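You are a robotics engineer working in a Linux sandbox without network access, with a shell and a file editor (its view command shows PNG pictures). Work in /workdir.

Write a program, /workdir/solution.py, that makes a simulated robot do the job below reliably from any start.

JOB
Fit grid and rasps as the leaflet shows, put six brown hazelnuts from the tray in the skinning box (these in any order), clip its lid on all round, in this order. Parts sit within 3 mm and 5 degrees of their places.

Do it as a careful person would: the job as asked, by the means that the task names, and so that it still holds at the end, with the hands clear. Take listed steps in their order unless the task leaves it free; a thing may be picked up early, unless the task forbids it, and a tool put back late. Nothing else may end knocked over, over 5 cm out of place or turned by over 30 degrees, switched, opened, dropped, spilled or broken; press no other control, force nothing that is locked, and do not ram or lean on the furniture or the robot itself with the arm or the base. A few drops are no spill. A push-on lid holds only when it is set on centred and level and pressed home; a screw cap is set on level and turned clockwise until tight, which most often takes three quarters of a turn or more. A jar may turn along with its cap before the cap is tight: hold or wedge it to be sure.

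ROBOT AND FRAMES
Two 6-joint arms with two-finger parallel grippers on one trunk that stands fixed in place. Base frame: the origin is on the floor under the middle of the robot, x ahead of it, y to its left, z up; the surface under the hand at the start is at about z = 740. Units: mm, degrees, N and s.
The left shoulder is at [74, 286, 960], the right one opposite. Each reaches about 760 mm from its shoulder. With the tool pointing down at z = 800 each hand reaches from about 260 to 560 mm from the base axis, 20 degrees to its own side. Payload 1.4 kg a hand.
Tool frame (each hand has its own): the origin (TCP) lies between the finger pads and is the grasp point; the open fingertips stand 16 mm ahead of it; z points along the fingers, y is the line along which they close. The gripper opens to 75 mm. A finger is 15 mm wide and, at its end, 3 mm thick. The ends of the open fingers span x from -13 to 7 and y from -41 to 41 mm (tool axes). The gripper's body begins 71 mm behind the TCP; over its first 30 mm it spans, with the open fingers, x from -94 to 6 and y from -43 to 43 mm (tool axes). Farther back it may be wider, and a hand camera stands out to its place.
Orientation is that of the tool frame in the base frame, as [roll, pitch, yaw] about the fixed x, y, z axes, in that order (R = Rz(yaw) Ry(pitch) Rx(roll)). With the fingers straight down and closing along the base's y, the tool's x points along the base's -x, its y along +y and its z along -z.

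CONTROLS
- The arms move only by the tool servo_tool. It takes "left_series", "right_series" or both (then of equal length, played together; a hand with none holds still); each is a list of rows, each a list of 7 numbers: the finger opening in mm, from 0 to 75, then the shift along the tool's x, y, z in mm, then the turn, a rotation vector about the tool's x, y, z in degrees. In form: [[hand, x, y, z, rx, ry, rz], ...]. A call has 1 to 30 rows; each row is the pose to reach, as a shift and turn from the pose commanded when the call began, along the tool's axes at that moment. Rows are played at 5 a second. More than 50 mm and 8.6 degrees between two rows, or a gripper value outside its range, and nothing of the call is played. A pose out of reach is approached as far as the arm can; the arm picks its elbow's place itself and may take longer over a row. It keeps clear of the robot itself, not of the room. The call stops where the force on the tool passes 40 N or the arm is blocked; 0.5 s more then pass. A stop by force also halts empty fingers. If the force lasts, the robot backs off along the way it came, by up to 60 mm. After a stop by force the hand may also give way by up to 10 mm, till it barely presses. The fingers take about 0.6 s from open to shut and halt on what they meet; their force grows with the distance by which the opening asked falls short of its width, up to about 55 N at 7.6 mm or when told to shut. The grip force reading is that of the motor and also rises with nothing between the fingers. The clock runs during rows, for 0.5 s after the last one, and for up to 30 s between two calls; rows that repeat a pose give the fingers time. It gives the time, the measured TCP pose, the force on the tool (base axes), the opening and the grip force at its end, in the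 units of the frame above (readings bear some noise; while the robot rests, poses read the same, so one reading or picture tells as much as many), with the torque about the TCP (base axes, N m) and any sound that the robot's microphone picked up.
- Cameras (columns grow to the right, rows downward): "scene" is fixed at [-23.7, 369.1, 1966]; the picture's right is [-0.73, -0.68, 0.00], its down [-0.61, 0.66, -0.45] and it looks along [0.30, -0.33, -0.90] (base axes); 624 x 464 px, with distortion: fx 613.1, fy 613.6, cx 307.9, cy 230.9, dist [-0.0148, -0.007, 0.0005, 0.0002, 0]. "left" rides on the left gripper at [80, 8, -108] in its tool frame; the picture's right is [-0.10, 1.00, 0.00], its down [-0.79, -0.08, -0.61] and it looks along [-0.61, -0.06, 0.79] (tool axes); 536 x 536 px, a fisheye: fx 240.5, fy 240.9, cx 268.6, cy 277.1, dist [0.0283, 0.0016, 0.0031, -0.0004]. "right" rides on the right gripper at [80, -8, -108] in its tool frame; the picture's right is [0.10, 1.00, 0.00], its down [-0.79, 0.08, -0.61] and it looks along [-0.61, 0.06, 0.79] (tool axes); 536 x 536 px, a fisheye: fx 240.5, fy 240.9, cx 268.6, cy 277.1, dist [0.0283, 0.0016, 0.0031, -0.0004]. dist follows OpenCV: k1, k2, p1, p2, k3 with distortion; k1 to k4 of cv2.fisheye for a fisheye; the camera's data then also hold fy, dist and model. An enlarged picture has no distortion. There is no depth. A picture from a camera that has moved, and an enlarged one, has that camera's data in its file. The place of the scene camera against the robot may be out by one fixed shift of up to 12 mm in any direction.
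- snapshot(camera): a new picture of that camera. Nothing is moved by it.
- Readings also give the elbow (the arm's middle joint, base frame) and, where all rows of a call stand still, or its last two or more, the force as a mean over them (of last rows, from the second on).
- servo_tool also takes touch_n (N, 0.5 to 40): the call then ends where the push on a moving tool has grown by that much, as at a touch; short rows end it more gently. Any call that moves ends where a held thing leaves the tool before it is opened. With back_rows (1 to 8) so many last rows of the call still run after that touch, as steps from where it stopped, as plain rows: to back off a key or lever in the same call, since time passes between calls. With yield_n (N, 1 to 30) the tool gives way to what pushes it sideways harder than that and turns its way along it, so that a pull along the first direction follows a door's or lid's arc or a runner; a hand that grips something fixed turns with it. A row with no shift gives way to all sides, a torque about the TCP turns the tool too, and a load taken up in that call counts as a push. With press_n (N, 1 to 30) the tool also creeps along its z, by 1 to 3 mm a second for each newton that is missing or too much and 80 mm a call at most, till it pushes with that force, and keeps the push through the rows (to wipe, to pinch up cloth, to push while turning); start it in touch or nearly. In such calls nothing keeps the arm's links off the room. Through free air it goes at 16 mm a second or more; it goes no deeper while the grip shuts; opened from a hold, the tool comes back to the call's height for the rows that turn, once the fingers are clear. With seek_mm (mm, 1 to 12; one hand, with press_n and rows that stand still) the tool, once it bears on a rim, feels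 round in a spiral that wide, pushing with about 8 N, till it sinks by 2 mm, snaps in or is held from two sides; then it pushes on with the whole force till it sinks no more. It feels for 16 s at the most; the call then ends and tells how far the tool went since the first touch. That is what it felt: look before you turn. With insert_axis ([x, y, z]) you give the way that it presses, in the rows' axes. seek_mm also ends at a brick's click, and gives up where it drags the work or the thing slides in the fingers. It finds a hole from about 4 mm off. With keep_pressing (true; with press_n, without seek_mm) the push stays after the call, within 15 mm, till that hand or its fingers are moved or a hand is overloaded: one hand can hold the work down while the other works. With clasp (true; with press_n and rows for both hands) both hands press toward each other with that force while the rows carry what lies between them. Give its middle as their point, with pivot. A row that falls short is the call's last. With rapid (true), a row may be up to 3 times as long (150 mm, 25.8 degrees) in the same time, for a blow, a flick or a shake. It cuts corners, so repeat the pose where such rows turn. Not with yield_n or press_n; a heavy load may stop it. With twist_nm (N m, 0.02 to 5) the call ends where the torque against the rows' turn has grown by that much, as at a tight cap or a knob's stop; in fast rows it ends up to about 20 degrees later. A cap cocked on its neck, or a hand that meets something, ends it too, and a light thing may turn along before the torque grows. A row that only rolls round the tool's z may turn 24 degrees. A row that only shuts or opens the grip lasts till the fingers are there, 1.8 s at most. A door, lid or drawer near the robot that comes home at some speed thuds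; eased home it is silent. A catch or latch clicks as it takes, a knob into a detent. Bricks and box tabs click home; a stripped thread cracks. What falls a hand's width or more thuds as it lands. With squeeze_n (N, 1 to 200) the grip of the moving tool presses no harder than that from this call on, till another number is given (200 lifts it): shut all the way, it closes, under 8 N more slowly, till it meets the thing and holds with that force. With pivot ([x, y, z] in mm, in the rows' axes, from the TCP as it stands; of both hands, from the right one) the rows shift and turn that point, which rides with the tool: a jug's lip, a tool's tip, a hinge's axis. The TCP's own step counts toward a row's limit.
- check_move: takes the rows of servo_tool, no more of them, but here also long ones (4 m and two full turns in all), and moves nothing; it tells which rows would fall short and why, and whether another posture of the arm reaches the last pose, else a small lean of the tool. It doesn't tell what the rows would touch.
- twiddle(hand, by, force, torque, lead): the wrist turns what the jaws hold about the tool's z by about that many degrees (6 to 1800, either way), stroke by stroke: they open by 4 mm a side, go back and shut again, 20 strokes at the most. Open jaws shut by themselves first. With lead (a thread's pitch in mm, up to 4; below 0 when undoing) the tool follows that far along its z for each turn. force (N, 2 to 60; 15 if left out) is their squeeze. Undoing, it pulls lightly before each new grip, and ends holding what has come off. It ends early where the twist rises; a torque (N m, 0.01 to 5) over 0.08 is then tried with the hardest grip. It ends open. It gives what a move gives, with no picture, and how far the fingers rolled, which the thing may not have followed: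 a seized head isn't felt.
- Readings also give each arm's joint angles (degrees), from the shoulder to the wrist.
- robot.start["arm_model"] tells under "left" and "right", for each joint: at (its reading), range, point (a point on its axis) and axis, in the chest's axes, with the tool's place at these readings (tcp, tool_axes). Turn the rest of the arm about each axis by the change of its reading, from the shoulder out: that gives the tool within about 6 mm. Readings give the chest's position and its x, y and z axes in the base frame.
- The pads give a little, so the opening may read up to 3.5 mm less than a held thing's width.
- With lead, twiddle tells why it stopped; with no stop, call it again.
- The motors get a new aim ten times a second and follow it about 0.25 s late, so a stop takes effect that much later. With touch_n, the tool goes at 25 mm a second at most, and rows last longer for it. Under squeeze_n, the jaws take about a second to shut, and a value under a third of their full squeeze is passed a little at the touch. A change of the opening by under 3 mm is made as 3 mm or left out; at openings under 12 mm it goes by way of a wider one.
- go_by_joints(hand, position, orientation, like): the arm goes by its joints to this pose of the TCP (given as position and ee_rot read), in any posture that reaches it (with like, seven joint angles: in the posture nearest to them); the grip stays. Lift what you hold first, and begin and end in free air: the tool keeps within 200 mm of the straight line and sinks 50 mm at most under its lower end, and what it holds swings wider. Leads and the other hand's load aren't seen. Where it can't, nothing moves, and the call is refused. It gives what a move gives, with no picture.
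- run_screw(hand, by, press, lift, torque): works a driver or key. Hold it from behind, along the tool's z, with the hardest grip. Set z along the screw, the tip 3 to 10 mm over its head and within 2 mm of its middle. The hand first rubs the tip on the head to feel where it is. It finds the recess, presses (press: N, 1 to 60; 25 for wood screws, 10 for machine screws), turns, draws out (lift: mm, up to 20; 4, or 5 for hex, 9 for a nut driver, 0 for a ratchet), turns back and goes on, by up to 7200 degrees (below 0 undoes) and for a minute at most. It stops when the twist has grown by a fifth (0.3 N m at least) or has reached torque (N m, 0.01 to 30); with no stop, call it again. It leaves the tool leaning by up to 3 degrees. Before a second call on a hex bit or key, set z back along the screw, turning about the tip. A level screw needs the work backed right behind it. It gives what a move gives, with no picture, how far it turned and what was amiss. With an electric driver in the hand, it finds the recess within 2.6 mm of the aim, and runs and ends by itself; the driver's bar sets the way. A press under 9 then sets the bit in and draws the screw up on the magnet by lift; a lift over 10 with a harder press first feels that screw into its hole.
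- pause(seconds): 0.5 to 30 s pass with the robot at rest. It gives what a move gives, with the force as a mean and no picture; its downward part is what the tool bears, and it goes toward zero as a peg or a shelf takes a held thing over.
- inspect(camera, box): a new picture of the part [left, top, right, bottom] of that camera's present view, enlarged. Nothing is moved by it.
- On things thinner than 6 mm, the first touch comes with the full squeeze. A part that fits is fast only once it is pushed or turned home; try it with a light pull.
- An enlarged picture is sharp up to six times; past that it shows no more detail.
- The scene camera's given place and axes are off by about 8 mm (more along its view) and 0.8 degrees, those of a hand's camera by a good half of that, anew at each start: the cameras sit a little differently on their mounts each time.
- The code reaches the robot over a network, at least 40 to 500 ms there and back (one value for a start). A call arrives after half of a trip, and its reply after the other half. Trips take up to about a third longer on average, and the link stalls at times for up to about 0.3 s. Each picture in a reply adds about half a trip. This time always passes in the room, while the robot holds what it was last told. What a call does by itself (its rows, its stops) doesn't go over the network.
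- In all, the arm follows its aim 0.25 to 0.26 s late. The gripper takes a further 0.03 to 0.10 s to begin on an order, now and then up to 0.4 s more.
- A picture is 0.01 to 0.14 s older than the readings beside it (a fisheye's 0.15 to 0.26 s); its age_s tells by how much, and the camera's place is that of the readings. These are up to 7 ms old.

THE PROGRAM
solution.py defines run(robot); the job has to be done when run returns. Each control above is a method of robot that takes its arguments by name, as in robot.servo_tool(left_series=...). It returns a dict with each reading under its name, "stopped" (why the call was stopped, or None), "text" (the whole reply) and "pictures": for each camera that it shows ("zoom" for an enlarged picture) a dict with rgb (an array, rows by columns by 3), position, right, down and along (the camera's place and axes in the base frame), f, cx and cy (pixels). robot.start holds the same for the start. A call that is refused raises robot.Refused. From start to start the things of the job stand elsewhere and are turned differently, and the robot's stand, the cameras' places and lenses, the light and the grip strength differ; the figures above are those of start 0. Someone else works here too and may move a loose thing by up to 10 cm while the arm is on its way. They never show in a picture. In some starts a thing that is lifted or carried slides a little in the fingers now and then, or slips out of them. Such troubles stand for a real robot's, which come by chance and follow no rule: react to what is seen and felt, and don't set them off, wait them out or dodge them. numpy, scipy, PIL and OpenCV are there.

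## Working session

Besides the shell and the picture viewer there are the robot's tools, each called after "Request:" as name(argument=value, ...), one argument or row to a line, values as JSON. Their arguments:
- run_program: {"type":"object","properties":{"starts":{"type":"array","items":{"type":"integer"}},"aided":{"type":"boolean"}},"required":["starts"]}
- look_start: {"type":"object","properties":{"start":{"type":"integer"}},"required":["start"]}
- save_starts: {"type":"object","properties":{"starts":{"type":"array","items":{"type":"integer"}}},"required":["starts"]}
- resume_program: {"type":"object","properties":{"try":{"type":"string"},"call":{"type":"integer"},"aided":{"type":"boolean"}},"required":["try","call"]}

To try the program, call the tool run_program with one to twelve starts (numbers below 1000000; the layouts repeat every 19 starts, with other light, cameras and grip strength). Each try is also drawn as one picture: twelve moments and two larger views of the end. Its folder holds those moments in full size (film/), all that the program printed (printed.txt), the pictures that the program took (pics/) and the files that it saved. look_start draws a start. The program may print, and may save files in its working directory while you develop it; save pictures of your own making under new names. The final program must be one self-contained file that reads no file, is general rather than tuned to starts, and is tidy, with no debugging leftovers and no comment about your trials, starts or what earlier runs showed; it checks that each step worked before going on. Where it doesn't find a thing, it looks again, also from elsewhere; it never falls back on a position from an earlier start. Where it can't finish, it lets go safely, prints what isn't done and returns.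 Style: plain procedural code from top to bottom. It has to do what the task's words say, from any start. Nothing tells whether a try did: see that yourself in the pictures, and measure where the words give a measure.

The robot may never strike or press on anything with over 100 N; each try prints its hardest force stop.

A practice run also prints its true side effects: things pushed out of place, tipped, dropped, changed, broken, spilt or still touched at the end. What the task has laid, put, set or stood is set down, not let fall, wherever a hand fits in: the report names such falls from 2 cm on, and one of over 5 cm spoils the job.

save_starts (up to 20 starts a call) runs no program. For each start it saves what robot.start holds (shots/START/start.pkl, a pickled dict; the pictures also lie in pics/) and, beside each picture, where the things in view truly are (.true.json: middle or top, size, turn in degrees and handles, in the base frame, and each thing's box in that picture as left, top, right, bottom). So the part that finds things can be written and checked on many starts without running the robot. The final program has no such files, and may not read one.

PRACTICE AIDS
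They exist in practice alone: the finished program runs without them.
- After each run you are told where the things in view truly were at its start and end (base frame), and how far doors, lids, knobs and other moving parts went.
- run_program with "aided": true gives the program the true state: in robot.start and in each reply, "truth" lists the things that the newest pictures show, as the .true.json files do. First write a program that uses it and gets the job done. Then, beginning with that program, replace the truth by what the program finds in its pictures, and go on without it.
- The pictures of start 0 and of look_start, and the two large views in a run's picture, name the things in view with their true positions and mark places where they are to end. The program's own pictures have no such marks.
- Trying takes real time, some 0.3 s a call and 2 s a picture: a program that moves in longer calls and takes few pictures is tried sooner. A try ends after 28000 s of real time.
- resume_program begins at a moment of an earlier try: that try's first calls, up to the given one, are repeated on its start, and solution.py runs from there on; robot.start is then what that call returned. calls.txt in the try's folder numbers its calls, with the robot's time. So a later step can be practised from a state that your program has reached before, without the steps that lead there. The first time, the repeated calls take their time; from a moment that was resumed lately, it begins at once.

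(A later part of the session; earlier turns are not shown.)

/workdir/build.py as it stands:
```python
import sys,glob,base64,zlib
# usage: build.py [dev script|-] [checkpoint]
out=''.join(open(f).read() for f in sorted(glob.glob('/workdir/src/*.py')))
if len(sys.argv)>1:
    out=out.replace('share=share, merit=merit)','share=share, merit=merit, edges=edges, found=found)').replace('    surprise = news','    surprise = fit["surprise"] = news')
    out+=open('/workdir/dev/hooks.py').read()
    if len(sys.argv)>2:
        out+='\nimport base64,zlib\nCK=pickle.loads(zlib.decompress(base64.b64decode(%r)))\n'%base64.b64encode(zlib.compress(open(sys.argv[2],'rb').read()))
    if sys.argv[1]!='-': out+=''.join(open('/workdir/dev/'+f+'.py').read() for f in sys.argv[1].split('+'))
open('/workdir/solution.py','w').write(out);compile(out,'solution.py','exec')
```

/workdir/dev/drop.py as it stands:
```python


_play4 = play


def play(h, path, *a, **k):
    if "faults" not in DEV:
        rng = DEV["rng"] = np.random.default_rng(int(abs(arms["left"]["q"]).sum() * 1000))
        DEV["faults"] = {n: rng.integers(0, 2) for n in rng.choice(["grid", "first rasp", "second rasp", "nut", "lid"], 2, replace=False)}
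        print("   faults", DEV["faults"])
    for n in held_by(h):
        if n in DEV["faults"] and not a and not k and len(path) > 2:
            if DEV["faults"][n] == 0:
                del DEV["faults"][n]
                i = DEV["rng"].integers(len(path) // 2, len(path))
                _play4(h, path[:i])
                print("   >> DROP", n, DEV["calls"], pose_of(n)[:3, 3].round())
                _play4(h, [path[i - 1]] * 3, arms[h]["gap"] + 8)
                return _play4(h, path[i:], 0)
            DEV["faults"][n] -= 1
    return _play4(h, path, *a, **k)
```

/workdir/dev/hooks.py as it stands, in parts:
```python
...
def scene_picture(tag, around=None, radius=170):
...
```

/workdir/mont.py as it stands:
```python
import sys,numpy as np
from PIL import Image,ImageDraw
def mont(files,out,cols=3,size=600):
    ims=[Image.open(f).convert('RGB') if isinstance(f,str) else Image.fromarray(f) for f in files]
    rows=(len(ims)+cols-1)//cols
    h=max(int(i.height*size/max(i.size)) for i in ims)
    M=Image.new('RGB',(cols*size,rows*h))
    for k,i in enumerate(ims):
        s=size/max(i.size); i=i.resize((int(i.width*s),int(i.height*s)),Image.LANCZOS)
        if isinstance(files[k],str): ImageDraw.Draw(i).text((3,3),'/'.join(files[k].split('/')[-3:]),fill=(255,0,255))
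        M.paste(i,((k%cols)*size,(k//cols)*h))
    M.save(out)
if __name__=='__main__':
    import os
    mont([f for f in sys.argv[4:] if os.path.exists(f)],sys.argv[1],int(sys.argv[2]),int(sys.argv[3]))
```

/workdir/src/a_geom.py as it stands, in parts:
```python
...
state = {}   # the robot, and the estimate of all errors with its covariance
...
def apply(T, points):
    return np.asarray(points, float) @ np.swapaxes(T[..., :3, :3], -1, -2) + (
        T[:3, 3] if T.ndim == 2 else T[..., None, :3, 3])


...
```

Request:
run_program(
  starts=[100,101,102,103,104,105,106],
)

```text
start 100: the program ran to its end; ended at 796 s after 397 calls; force stops 0; side effects: none; picture: runs/032_start100/film.png
truly, at the start (base frame, mm): skinning box middle [609.0, -21.0, 775.0], turned -94.0 degrees; grid middle [442.0, 63.0, 764.0], turned -143.0 degrees; rasp plate middle [649.0, -188.0, 768.0], turned 93.0 degrees; rasp plate middle [650.0, -285.0, 776.0], turned -86.0 degrees; brown hazelnut middle [433.0, -265.0, 749.0], turned -141.0 degrees; skinning box inside top [609.0, -21.0, 755.0], turned -94.0 degrees; brown hazelnut middle [454.0, -232.0, 749.0], turned 32.0 degrees; brown hazelnut middle [474.0, -200.0, 749.0], turned -5.0 degrees; brown hazelnut middle [515.0, -258.0, 749.0], turned 111.0 degrees; brown hazelnut middle [511.0, -201.0, 749.0], turned -114.0 degrees; brown hazelnut middle [493.0, -230.0, 749.0], turned -138.0 degrees; skinning box lid middle [525.0, 284.0, 757.0], turned -156.0 degrees; burnt hazelnut middle [432.0, -206.0, 749.0], turned -21.0 degrees; burnt hazelnut middle [475.0, -267.0, 749.0], turned -86.0 degrees; tray middle [475.0, -234.0, 748.0], turned 5.0 degrees; skinning box front clip middle [495.0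, 351.0, 746.0], turned to 0.0 degrees (shut 0.0, open 90.0)
truly, at the end (base frame, mm): skinning box middle [605.0, -14.0, 775.0], turned -94.0 degrees; grid middle [604.0, -15.0, 768.0], turned -94.0 degrees; rasp plate middle [609.0, 46.0, 772.0], turned 86.0 degrees; rasp plate middle [601.0, -74.0, 772.0], turned -94.0 degrees; brown hazelnut middle [601.0, 20.0, 762.0], turned -8.0 degrees; skinning box inside top [605.0, -14.0, 755.0], turned -94.0 degrees; brown hazelnut middle [574.0, -22.0, 762.0], turned -108.0 degrees; brown hazelnut middle [621.0, 12.0, 762.0], turned -137.0 degrees; brown hazelnut middle [572.0, -3.0, 762.0], turned -117.0 degrees; brown hazelnut middle [619.0, 43.0, 762.0], turned 157.0 degrees; brown hazelnut middle [644.0, 14.0, 762.0], turned -123.0 degrees; skinning box lid middle [605.0, -14.0, 822.0], turned 86.0 degrees; burnt hazelnut middle [475.0, -267.0, 749.0], turned -86.0 degrees; burnt hazelnut middle [432.0, -206.0, 749.0], turned -21.0 degrees; tray middle [475.0, -234.0, 748.0], turned 5.0 degrees
truly, parts that move: skinning box front clip turns from 0 (shut) to 90 (open) degrees: 0 at the start, 0 to 90 on the way, 90 at the end; skinning box right clip turns from 0 (shut) to 90 (open) degrees: 0 at the start, 0 to 90 on the way, 90 at the end; skinning box back clip turns from 0 (shut) to 90 (open) degrees: 0 at the start, 0 to 90 on the way, 90 at the end; skinning box left clip turns from 0 (shut) to 90 (open) degrees: 0 at the start, 0 to 90 on the way, 90 at the end

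start 101: the program ran to its end; ended at 781 s after 380 calls; force stops 0; side effects: none; picture: runs/032_start101/film.png
truly, at the start (base frame, mm): skinning box middle [438.0, -22.0, 775.0], turned -95.0 degrees; grid middle [285.0, -59.0, 764.0], turned -176.0 degrees; rasp plate middle [464.0, -190.0, 768.0], turned 111.0 degrees; rasp plate middle [475.0, -320.0, 768.0], turned 88.0 degrees; brown hazelnut middle [334.0, -238.0, 749.0], turned -100.0 degrees; skinning box inside top [438.0, -22.0, 755.0], turned -95.0 degrees; brown hazelnut middle [304.0, -215.0, 749.0], turned -63.0 degrees; brown hazelnut middle [273.0, -273.0, 749.0], turned 16.0 degrees; brown hazelnut middle [303.0, -255.0, 749.0], turned 127.0 degrees; brown hazelnut middle [273.0, -191.0, 749.0], turned 124.0 degrees; brown hazelnut middle [330.0, -275.0, 749.0], turned 151.0 degrees; skinning box lid middle [420.0, 217.0, 757.0], turned -125.0 degrees; tray middle [300.0, -236.0, 748.0], turned -90.0 degrees; burnt hazelnut middle [268.0, -233.0, 749.0], turned 179.0 degrees; skinning box right clip middle [360.0, 132.0, 746.0], turned to 0.0 degrees (shut 0.0, open 90.0); burnt hazelnut middle [332.0, -196.0, 749.0], turned -116.0 degrees
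truly, at the end (base frame, mm): skinning box middle [440.0, -25.0, 775.0], turned -95.0 degrees; grid middle [438.0, -25.0, 768.0], turned -95.0 degrees; rasp plate middle [434.0, -85.0, 772.0], turned -95.0 degrees; rasp plate middle [445.0, 34.0, 772.0], turned 85.0 degrees; brown hazelnut middle [448.0, 2.0, 762.0], turned 21.0 degrees; skinning box inside top [440.0, -25.0, 755.0], turned -95.0 degrees; brown hazelnut middle [442.0, -51.0, 762.0], turned 35.0 degrees; brown hazelnut middle [484.0, -12.0, 762.0], turned 147.0 degrees; brown hazelnut middle [417.0, -25.0, 762.0], turned 141.0 degrees; brown hazelnut middle [427.0, 14.0, 762.0], turned -169.0 degrees; brown hazelnut middle [411.0, -4.0, 762.0], turned 74.0 degrees; skinning box lid middle [440.0, -25.0, 822.0], turned 85.0 degrees; burnt hazelnut middle [268.0, -233.0, 749.0], turned 179.0 degrees; tray middle [300.0, -236.0, 748.0], turned -90.0 degrees; burnt hazelnut middle [332.0, -196.0, 749.0], turned -116.0 degrees; plate rack middle [485.0, -245.0, 759.0], turned -90.0 degrees
truly, parts that move: skinning box right clip turns from 0 (shut) to 90 (open) degrees: 0 at the start, 0 to 90 on the way, 90 at the end; skinning box front clip turns from 0 (shut) to 90 (open) degrees: 0 at the start, 0 to 90 on the way, 90 at the end; skinning box back clip turns from 0 (shut) to 90 (open) degrees: 0 at the start, 0 to 90 on the way, 90 at the end; skinning box left clip turns from 0 (shut) to 90 (open) degrees: 0 at the start, 0 to 90 on the way, 90 at the end

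start 102: the program ran to its end; ended at 785 s after 382 calls; force stops 0; side effects: none; picture: runs/032_start102/film.png
truly, at the start (base frame, mm): skinning box middle [435.0, -76.0, 775.0], turned -1.0 degrees; grid middle [334.0, 91.0, 764.0], turned -24.0 degrees; rasp plate middle [281.0, -78.0, 768.0], turned -14.0 degrees; rasp plate middle [487.0, -275.0, 776.0], turned -113.0 degrees; brown hazelnut middle [339.0, -291.0, 749.0], turned 154.0 degrees; skinning box inside top [435.0, -76.0, 755.0], turned -1.0 degrees; brown hazelnut middle [277.0, -211.0, 749.0], turned 127.0 degrees; brown hazelnut middle [309.0, -233.0, 749.0], turned -60.0 degrees; brown hazelnut middle [282.0, -293.0, 749.0], turned 19.0 degrees; brown hazelnut middle [341.0, -254.0, 749.0], turned -97.0 degrees; brown hazelnut middle [311.0, -273.0, 749.0], turned 131.0 degrees; skinning box lid middle [382.0, 259.0, 757.0], turned -14.0 degrees; burnt hazelnut middle [274.0, -253.0, 749.0], turned -178.0 degrees; tray middle [307.0, -254.0, 748.0], turned -86.0 degrees; burnt hazelnut middle [337.0, -212.0, 749.0], turned -113.0 degrees; skinning box front clip middle [365.0, 188.0, 746.0], turned to 0.0 degrees (shut 0.0, open 90.0)
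truly, at the end (base frame, mm): skinning box middle [434.0, -81.0, 775.0], turned -2.0 degrees; grid middle [434.0, -81.0, 768.0], turned -4.0 degrees; rasp plate middle [494.0, -85.0, 772.0], turned -2.0 degrees; rasp plate middle [374.0, -80.0, 772.0], turned 178.0 degrees; brown hazelnut middle [377.0, -76.0, 762.0], turned 40.0 degrees; skinning box inside top [434.0, -81.0, 755.0], turned -2.0 degrees; brown hazelnut middle [434.0, -52.0, 762.0], turned -125.0 degrees; brown hazelnut middle [488.0, -40.0, 762.0], turned -35.0 degrees; brown hazelnut middle [451.0, -49.0, 762.0], turned 178.0 degrees; brown hazelnut middle [420.0, -54.0, 763.0], turned -56.0 degrees; brown hazelnut middle [425.0, -37.0, 763.0], turned 70.0 degrees; skinning box lid middle [434.0, -81.0, 822.0], turned -2.0 degrees; burnt hazelnut middle [274.0, -253.0, 749.0], turned -178.0 degrees; tray middle [307.0, -254.0, 748.0], turned -86.0 degrees; burnt hazelnut middle [337.0, -212.0, 749.0], turned -113.0 degrees; plate rack middle [498.0, -249.0, 759.0], turned -113.0 degrees
truly, parts that move: skinning box front clip turns from 0 (shut) to 90 (open) degrees: 0 at the start, 0 to 90 on the way, 90 at the end; skinning box left clip turns from 0 (shut) to 90 (open) degrees: 0 at the start, 0 to 90 on the way, 90 at the end; skinning box back clip turns from 0 (shut) to 90 (open) degrees: 0 at the start, 0 to 90 on the way, 90 at the end; skinning box right clip turns from 0 (shut) to 90 (open) degrees: 0 at the start, 0 to 90 on the way, 90 at the end

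start 103: the program ran to its end; ended at 700 s after 368 calls; force stops 0; side effects: none; picture: runs/032_start103/film.png
truly, at the start (base frame, mm): skinning box middle [463.0, -83.0, 775.0], turned 74.0 degrees; grid middle [288.0, -99.0, 764.0], turned -105.0 degrees; rasp plate middle [465.0, -223.0, 768.0], turned -81.0 degrees; rasp plate middle [474.0, -330.0, 776.0], turned -88.0 degrees; brown hazelnut middle [270.0, -264.0, 749.0], turned 125.0 degrees; skinning box inside top [463.0, -83.0, 755.0], turned 74.0 degrees; brown hazelnut middle [333.0, -309.0, 749.0], turned -99.0 degrees; brown hazelnut middle [329.0, -346.0, 749.0], turned 152.0 degrees; brown hazelnut middle [302.0, -287.0, 749.0], turned -62.0 degrees; brown hazelnut middle [272.0, -346.0, 749.0], turned 17.0 degrees; brown hazelnut middle [302.0, -327.0, 749.0], turned 129.0 degrees; skinning box lid middle [328.0, 214.0, 757.0], turned -120.0 degrees; burnt hazelnut middle [266.0, -305.0, 749.0], turned -180.0 degrees; tray middle [299.0, -308.0, 748.0], turned -88.0 degrees; burnt hazelnut middle [330.0, -267.0, 749.0], turned -115.0 degrees; skinning box right clip middle [277.0, 124.0, 746.0], turned to 0.0 degrees (shut 0.0, open 90.0)
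truly, at the end (base frame, mm): skinning box middle [445.0, -81.0, 775.0], turned 74.0 degrees; grid middle [444.0, -80.0, 768.0], turned -106.0 degrees; rasp plate middle [462.0, -24.0, 772.0], turned 74.0 degrees; rasp plate middle [428.0, -139.0, 772.0], turned -106.0 degrees; brown hazelnut middle [489.0, -83.0, 762.0], turned 75.0 degrees; brown hazelnut middle [473.0, -134.0, 762.0], turned 87.0 degrees; brown hazelnut middle [484.0, -99.0, 763.0], turned 100.0 degrees; brown hazelnut middle [404.0, -66.0, 763.0], turned 44.0 degrees; brown hazelnut middle [408.0, -48.0, 763.0], turned 75.0 degrees; brown hazelnut middle [420.0, -89.0, 762.0], turned 68.0 degrees; skinning box lid middle [445.0, -81.0, 822.0], turned 74.0 degrees; burnt hazelnut middle [266.0, -305.0, 749.0], turned -180.0 degrees; tray middle [299.0, -308.0, 748.0], turned -88.0 degrees; burnt hazelnut middle [330.0, -267.0, 749.0], turned -115.0 degrees; plate rack middle [474.0, -302.0, 759.0], turned -88.0 degrees; skinning box left clip middle [419.0, -170.0, 800.0], turned to 90.0 degrees (shut 0.0, open 90.0)
truly, parts that move: skinning box right clip turns from 0 (shut) to 90 (open) degrees: 0 at the start, 0 to 90 on the way, 90 at the end; skinning box back clip turns from 0 (shut) to 90 (open) degrees: 0 at the start, 0 to 90 on the way, 90 at the end; skinning box front clip turns from 0 (shut) to 90 (open) degrees: 0 at the start, 0 to 90 on the way, 90 at the end; skinning box left clip turns from 0 (shut) to 90 (open) degrees: 0 at the start, 0 to 90 on the way, 90 at the end

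start 104: the program ran to its end; ended at 754 s after 384 calls; force stops 0; side effects: none; picture: runs/032_start104/film.png
truly, at the start (base frame, mm): skinning box middle [506.0, -85.0, 775.0], turned -79.0 degrees; grid middle [343.0, -80.0, 764.0], turned -86.0 degrees; rasp plate middle [515.0, -249.0, 776.0], turned -86.0 degrees; rasp plate middle [520.0, -309.0, 776.0], turned -86.0 degrees; brown hazelnut middle [384.0, -347.0, 749.0], turned 149.0 degrees; skinning box inside top [506.0, -85.0, 755.0], turned -79.0 degrees; brown hazelnut middle [390.0, -310.0, 749.0], turned -103.0 degrees; brown hazelnut middle [360.0, -285.0, 749.0], turned -65.0 degrees; brown hazelnut middle [358.0, -325.0, 749.0], turned 125.0 degrees; brown hazelnut middle [327.0, -343.0, 749.0], turned 14.0 degrees; brown hazelnut middle [330.0, -260.0, 749.0], turned 122.0 degrees; skinning box lid middle [409.0, 148.0, 757.0], turned 71.0 degrees; skinning box left clip middle [375.0, 51.0, 746.0], turned to 0.0 degrees (shut 0.0, open 90.0); burnt hazelnut middle [324.0, -302.0, 749.0], turned 176.0 degrees; tray middle [356.0, -306.0, 748.0], turned -92.0 degrees; skinning box back clip middle [340.0, 173.0, 746.0], turned to 0.0 degrees (shut 0.0, open 90.0)
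truly, at the end (base frame, mm): skinning box middle [488.0, -89.0, 775.0], turned -80.0 degrees; grid middle [487.0, -89.0, 768.0], turned -80.0 degrees; rasp plate middle [477.0, -30.0, 772.0], turned 100.0 degrees; rasp plate middle [498.0, -148.0, 772.0], turned -80.0 degrees; brown hazelnut middle [490.0, -29.0, 762.0], turned -109.0 degrees; skinning box inside top [488.0, -89.0, 755.0], turned -80.0 degrees; brown hazelnut middle [522.0, -31.0, 762.0], turned -74.0 degrees; brown hazelnut middle [536.0, -120.0, 762.0], turned 156.0 degrees; brown hazelnut middle [530.0, -81.0, 763.0], turned 69.0 degrees; brown hazelnut middle [505.0, -31.0, 762.0], turned 160.0 degrees; brown hazelnut middle [525.0, -48.0, 763.0], turned -60.0 degrees; skinning box lid middle [488.0, -89.0, 822.0], turned 100.0 degrees; burnt hazelnut middle [324.0, -302.0, 749.0], turned 176.0 degrees; tray middle [356.0, -306.0, 748.0], turned -92.0 degrees; burnt hazelnut middle [390.0, -267.0, 749.0], turned -118.0 degrees; plate rack middle [517.0, -281.0, 759.0], turned -86.0 degrees
truly, parts that move: skinning box left clip turns from 0 (shut) to 90 (open) degrees: 0 at the start, 0 to 90 on the way, 90 at the end; skinning box back clip turns from 0 (shut) to 90 (open) degrees: 0 at the start, 0 to 90 on the way, 90 at the end; skinning box right clip turns from 0 (shut) to 90 (open) degrees: 0 at the start, 0 to 90 on the way, 90 at the end; skinning box front clip turns from 0 (shut) to 90 (open) degrees: 0 at the start, 0 to 90 on the way, 90 at the end

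start 105: the program ran to its end; ended at 761 s after 400 calls; force stops 0; side effects: none; picture: runs/032_start105/film.png
truly, at the start (base frame, mm): skinning box middle [537.0, 106.0, 775.0], turned -90.0 degrees; grid middle [353.0, 195.0, 764.0], turned 100.0 degrees; rasp plate middle [504.0, -52.0, 776.0], turned 44.0 degrees; rasp plate middle [403.0, 89.0, 768.0], turned 85.0 degrees; brown hazelnut middle [357.0, -65.0, 749.0], turned -68.0 degrees; skinning box inside top [537.0, 106.0, 755.0], turned -90.0 degrees; brown hazelnut middle [377.0, -127.0, 749.0], turned 146.0 degrees; brown hazelnut middle [321.0, -120.0, 749.0], turned 11.0 degrees; brown hazelnut middle [352.0, -104.0, 749.0], turned 122.0 degrees; brown hazelnut middle [328.0, -38.0, 749.0], turned 119.0 degrees; brown hazelnut middle [385.0, -90.0, 749.0], turned -105.0 degrees; skinning box lid middle [390.0, 377.0, 757.0], turned 158.0 degrees; burnt hazelnut middle [319.0, -79.0, 749.0], turned 174.0 degrees; tray middle [351.0, -85.0, 748.0], turned -95.0 degrees; burnt hazelnut middle [387.0, -48.0, 749.0], turned -121.0 degrees; skinning box back clip middle [362.0, 308.0, 746.0], turned to 0.0 degrees (shut 0.0, open 90.0)
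truly, at the end (base frame, mm): skinning box middle [527.0, 108.0, 775.0], turned -89.0 degrees; grid middle [527.0, 106.0, 768.0], turned 91.0 degrees; rasp plate middle [529.0, 48.0, 772.0], turned -89.0 degrees; rasp plate middle [526.0, 168.0, 772.0], turned 91.0 degrees; brown hazelnut middle [501.0, 79.0, 762.0], turned 48.0 degrees; skinning box inside top [527.0, 108.0, 755.0], turned -89.0 degrees; brown hazelnut middle [550.0, 114.0, 762.0], turned -149.0 degrees; brown hazelnut middle [515.0, 117.0, 762.0], turned 116.0 degrees; brown hazelnut middle [572.0, 90.0, 763.0], turned 85.0 degrees; brown hazelnut middle [569.0, 122.0, 763.0], turned -163.0 degrees; brown hazelnut middle [562.0, 104.0, 762.0], turned -159.0 degrees; skinning box lid middle [527.0, 108.0, 822.0], turned -89.0 degrees; skinning box left clip middle [526.0, 200.0, 800.0], turned to 90.0 degrees (shut 0.0, open 90.0); burnt hazelnut middle [319.0, -79.0, 749.0], turned 174.0 degrees; tray middle [351.0, -85.0, 748.0], turned -95.0 degrees
truly, parts that move: skinning box back clip turns from 0 (shut) to 90 (open) degrees: 0 at the start, 0 to 90 on the way, 90 at the end; skinning box left clip turns from 0 (shut) to 90 (open) degrees: 0 at the start, 0 to 90 on the way, 90 at the end; skinning box right clip turns from 0 (shut) to 90 (open) degrees: 0 at the start, 0 to 90 on the way, 90 at the end; skinning box front clip turns from 0 (shut) to 90 (open) degrees: 0 at the start, 0 to 90 on the way, 90 at the end

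start 106: the program ran to its end; ended at 1124 s after 552 calls; force stops 0; side effects: none; picture: runs/032_start106/film.png
truly, at the start (base frame, mm): skinning box middle [531.0, 156.0, 775.0], turned -69.0 degrees; grid middle [373.0, 157.0, 764.0], turned -92.0 degrees; rasp plate middle [592.0, -6.0, 756.0], turned -94.0 degrees; rasp plate middle [577.0, -135.0, 776.0], turned -94.0 degrees; brown hazelnut middle [419.0, -106.0, 749.0], turned 118.0 degrees; skinning box inside top [531.0, 156.0, 755.0], turned -69.0 degrees; brown hazelnut middle [387.0, -120.0, 749.0], turned 7.0 degrees; brown hazelnut middle [399.0, -39.0, 749.0], turned 115.0 degrees; brown hazelnut middle [426.0, -67.0, 749.0], turned -72.0 degrees; brown hazelnut middle [453.0, -95.0, 749.0], turned -109.0 degrees; brown hazelnut middle [443.0, -131.0, 749.0], turned 142.0 degrees; skinning box lid middle [551.0, 381.0, 757.0], turned -81.0 degrees; burnt hazelnut middle [388.0, -79.0, 749.0], turned 170.0 degrees; burnt hazelnut middle [457.0, -53.0, 749.0], turned -125.0 degrees; tray middle [419.0, -87.0, 748.0], turned -98.0 degrees; skinning box front clip middle [478.0, 369.0, 746.0], turned to 0.0 degrees (shut 0.0, open 90.0)
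truly, at the end (base frame, mm): skinning box middle [530.0, 157.0, 775.0], turned -61.0 degrees; grid middle [530.0, 158.0, 768.0], turned -61.0 degrees; rasp plate middle [559.0, 104.0, 772.0], turned -61.0 degrees; rasp plate middle [501.0, 209.0, 772.0], turned 119.0 degrees; brown hazelnut middle [528.0, 218.0, 762.0], turned 167.0 degrees; skinning box inside top [530.0, 157.0, 755.0], turned -61.0 degrees; brown hazelnut middle [526.0, 86.0, 762.0], turned 25.0 degrees; brown hazelnut middle [573.0, 170.0, 762.0], turned 83.0 degrees; brown hazelnut middle [520.0, 131.0, 762.0], turned 43.0 degrees; brown hazelnut middle [555.0, 170.0, 762.0], turned 63.0 degrees; brown hazelnut middle [513.0, 195.0, 762.0], turned -156.0 degrees; skinning box lid middle [530.0, 157.0, 822.0], turned 119.0 degrees; skinning box right clip middle [486.0, 238.0, 800.0], turned to 90.0 degrees (shut 0.0, open 90.0); skinning box back clip middle [475.0, 127.0, 800.0], turned to 90.0 degrees (shut 0.0, open 90.0)
truly, parts that move: skinning box front clip turns from 0 (shut) to 90 (open) degrees: 0 at the start, 0 to 90 on the way, 90 at the end; skinning box right clip turns from 0 (shut) to 90 (open) degrees: 0 at the start, 0 to 90 on the way, 90 at the end; skinning box left clip turns from 0 (shut) to 90 (open) degrees: 0 at the start, 0 to 90 on the way, 90 at the end; skinning box back clip turns from 0 (shut) to 90 (open) degrees: 0 at the start, 0 to 90 on the way, 90 at the end
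Setback: the first rasp isn't where it was
Setback: the first rasp isn't where it was
```

View /workdir/runs/032_start106/film.png

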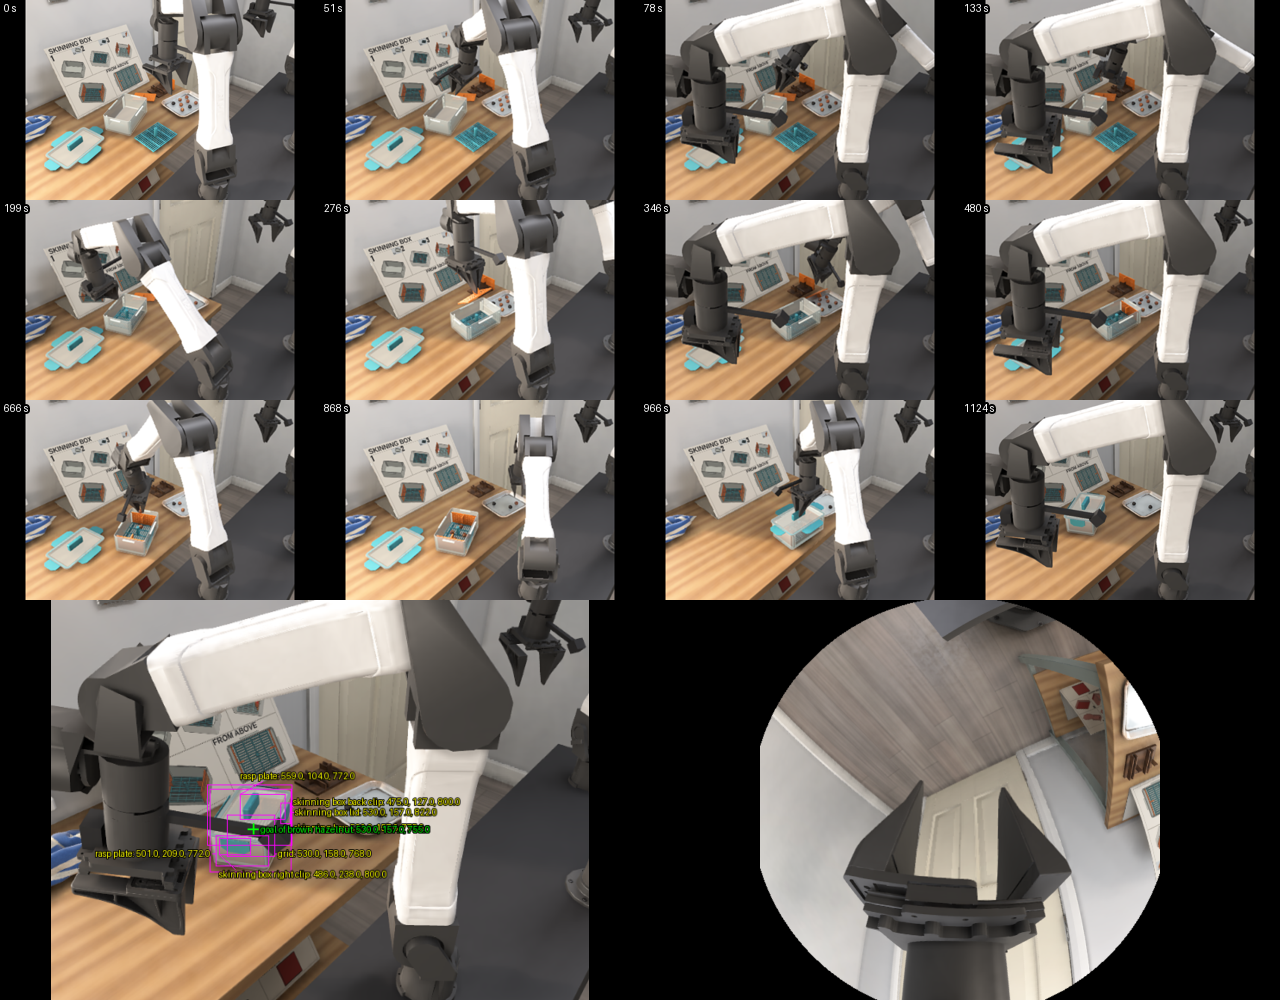

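```bash
cd /workdir; ls runs/032_start106 runs/032_start106/film; ls runs/032_start106/pics | tail -8; tail -30 runs/032_start106/calls.txt | cut -c1-200; df -h /workdir | tail -1
```

```text
runs/032_start106:
calls.txt
film
film.png
pics
printed.txt
solution.py

runs/032_start106/film:
00_0s.png
01_51s.png
02_78s.png
03_133s.png
04_199s.png
05_276s.png
06_346s.png
07_480s.png
08_666s.png
09_868s.png
10_966s.png
11_1124s.png
584_zoom.json
584_zoom.png
588_zoom.json
588_zoom.png
590_zoom.json
590_zoom.png
599_zoom.json
599_zoom.png
523 1060.5 s servo_tool
524 1064.3 s servo_tool
525 1064.4 s inspect
526 1066.6 s servo_tool
527 1070.3 s servo_tool
528 1072.9 s servo_tool
529 1076.3 s servo_tool
530 1079.2 s servo_tool
531 1079.3 s inspect
532 1084.3 s servo_tool
533 1088.3 s servo_tool
534 1092.8 s servo_tool
535 1093.0 s inspect
536 1094.8 s servo_tool
537 1094.9 s inspect
538 1096.7 s servo_tool
539 1098.0 s servo_tool
540 1099.4 s servo_tool
541 1103.2 s servo_tool
542 1107.0 s servo_tool
543 1108.3 s servo_tool
544 1109.8 s servo_tool
545 1112.0 s servo_tool
546 1112.1 s inspect
547 1113.8 s servo_tool
548 1115.2 s servo_tool
549 1116.4 s servo_tool
550 1121.3 s servo_tool
551 1122.5 s servo_tool
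552 1124.0 s servo_tool
/dev/vda        252G   11G   72G  13% /
```

```bash
cd /workdir; cat dev/leaf.py | head -30; rm -f v/*; f=""; for s in 100 101 102 103 104 105 106; do f="$f $(ls runs/032_start$s/pics/*.png | tail -1)"; done; python3 mont.py v/a.jpg 4 330 $f; echo $f
```

```text
from util import *
import base,json
s=load_src()
ims=[]
for n in (0,3,5,7,11,15):
    st=pickle.load(open(f'../shots/{n}/start.pkl','rb'))
    p=st['pictures']['scene']
    xs,ys=np.meshgrid(np.arange(900,100,-2.5),np.arange(700,-600,-2.5),indexing='ij')
    uv=base.proj(p,np.c_[xs.ravel(),ys.ravel(),0*xs.ravel()+740]).astype(np.float32).reshape(*xs.shape,2)
    im=cv2.remap(p['rgb'],uv[...,0],uv[...,1],cv2.INTER_CUBIC)
    for x in range(100,900,100):
        for y in range(-500,700,100): cv2.circle(im,(int((700-y)/2.5),int((900-x)/2.5)),1+(y==0)+(x==500),(255,0,0),-1)
    ims.append(lab(im,n))
cv2.imwrite('../v/a.png',np.vstack([np.hstack(ims[:3]),np.hstack(ims[3:])])[:,:,::-1])
runs/032_start100/pics/436_zoom.png runs/032_start101/pics/417_zoom.png runs/032_start102/pics/422_zoom.png runs/032_start103/pics/407_zoom.png runs/032_start104/pics/422_zoom.png runs/032_start105/pics/437_zoom.png runs/032_start106/pics/599_zoom.png
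```

View /workdir/v/a.jpg

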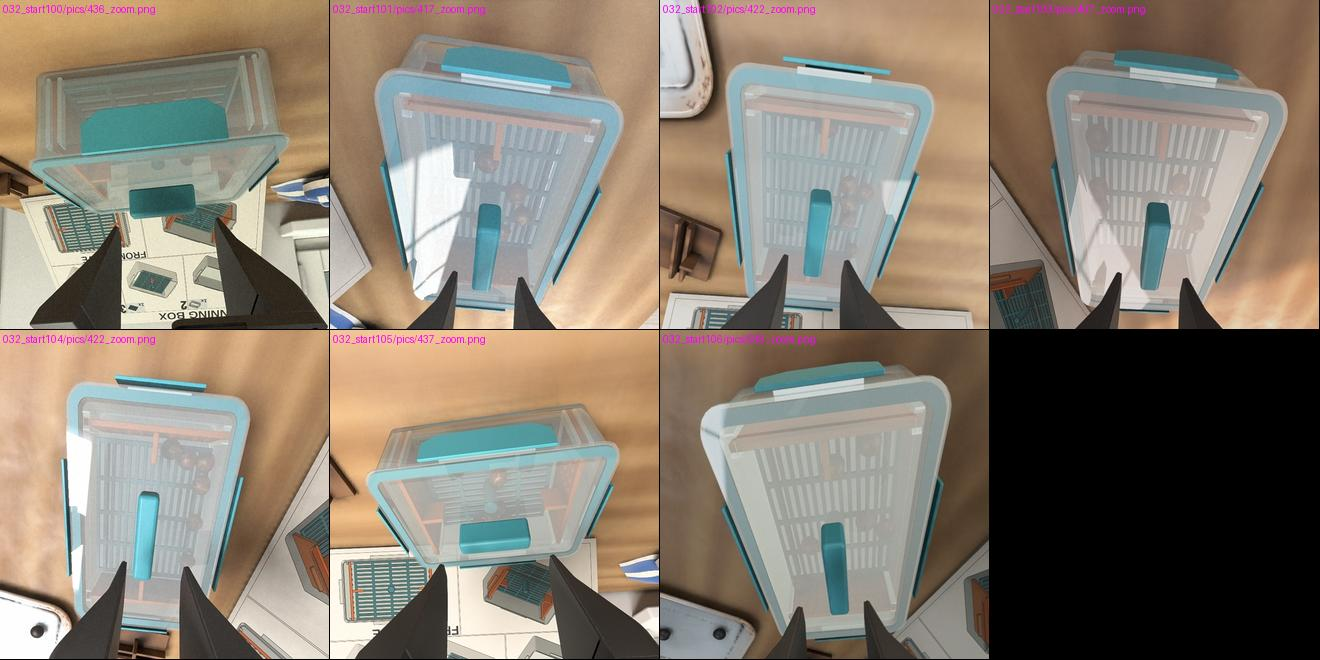

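```bash
cd /workdir; ls runs | head -12; ls runs/001*/ runs/001*/pics runs/002*/pics | head -60
```

```text
018_start11
018_start12
018_start14
018_start15
018_start17
018_start18
018_start3
019_start0
020_start3
021_start3
022_start20
022_start21ls: cannot access 'runs/001*/': No such file or directory
ls: cannot access 'runs/001*/pics': No such file or directory
ls: cannot access 'runs/002*/pics': No such file or directory
```

```bash
cd /workdir; cat >> dev/drop.py <<'EOF'


_run9 = run


def run(robot):
    _run9(robot)
    if "leaflet" in state:
        scene_picture("leaf", apply(state["leaflet"], (80, 0, 120)), 240)
EOF
python3 build.py u+drop && rm -rf runs/018_* runs/019_* runs/020_* runs/021_* && echo ok
```

```text
ok
```

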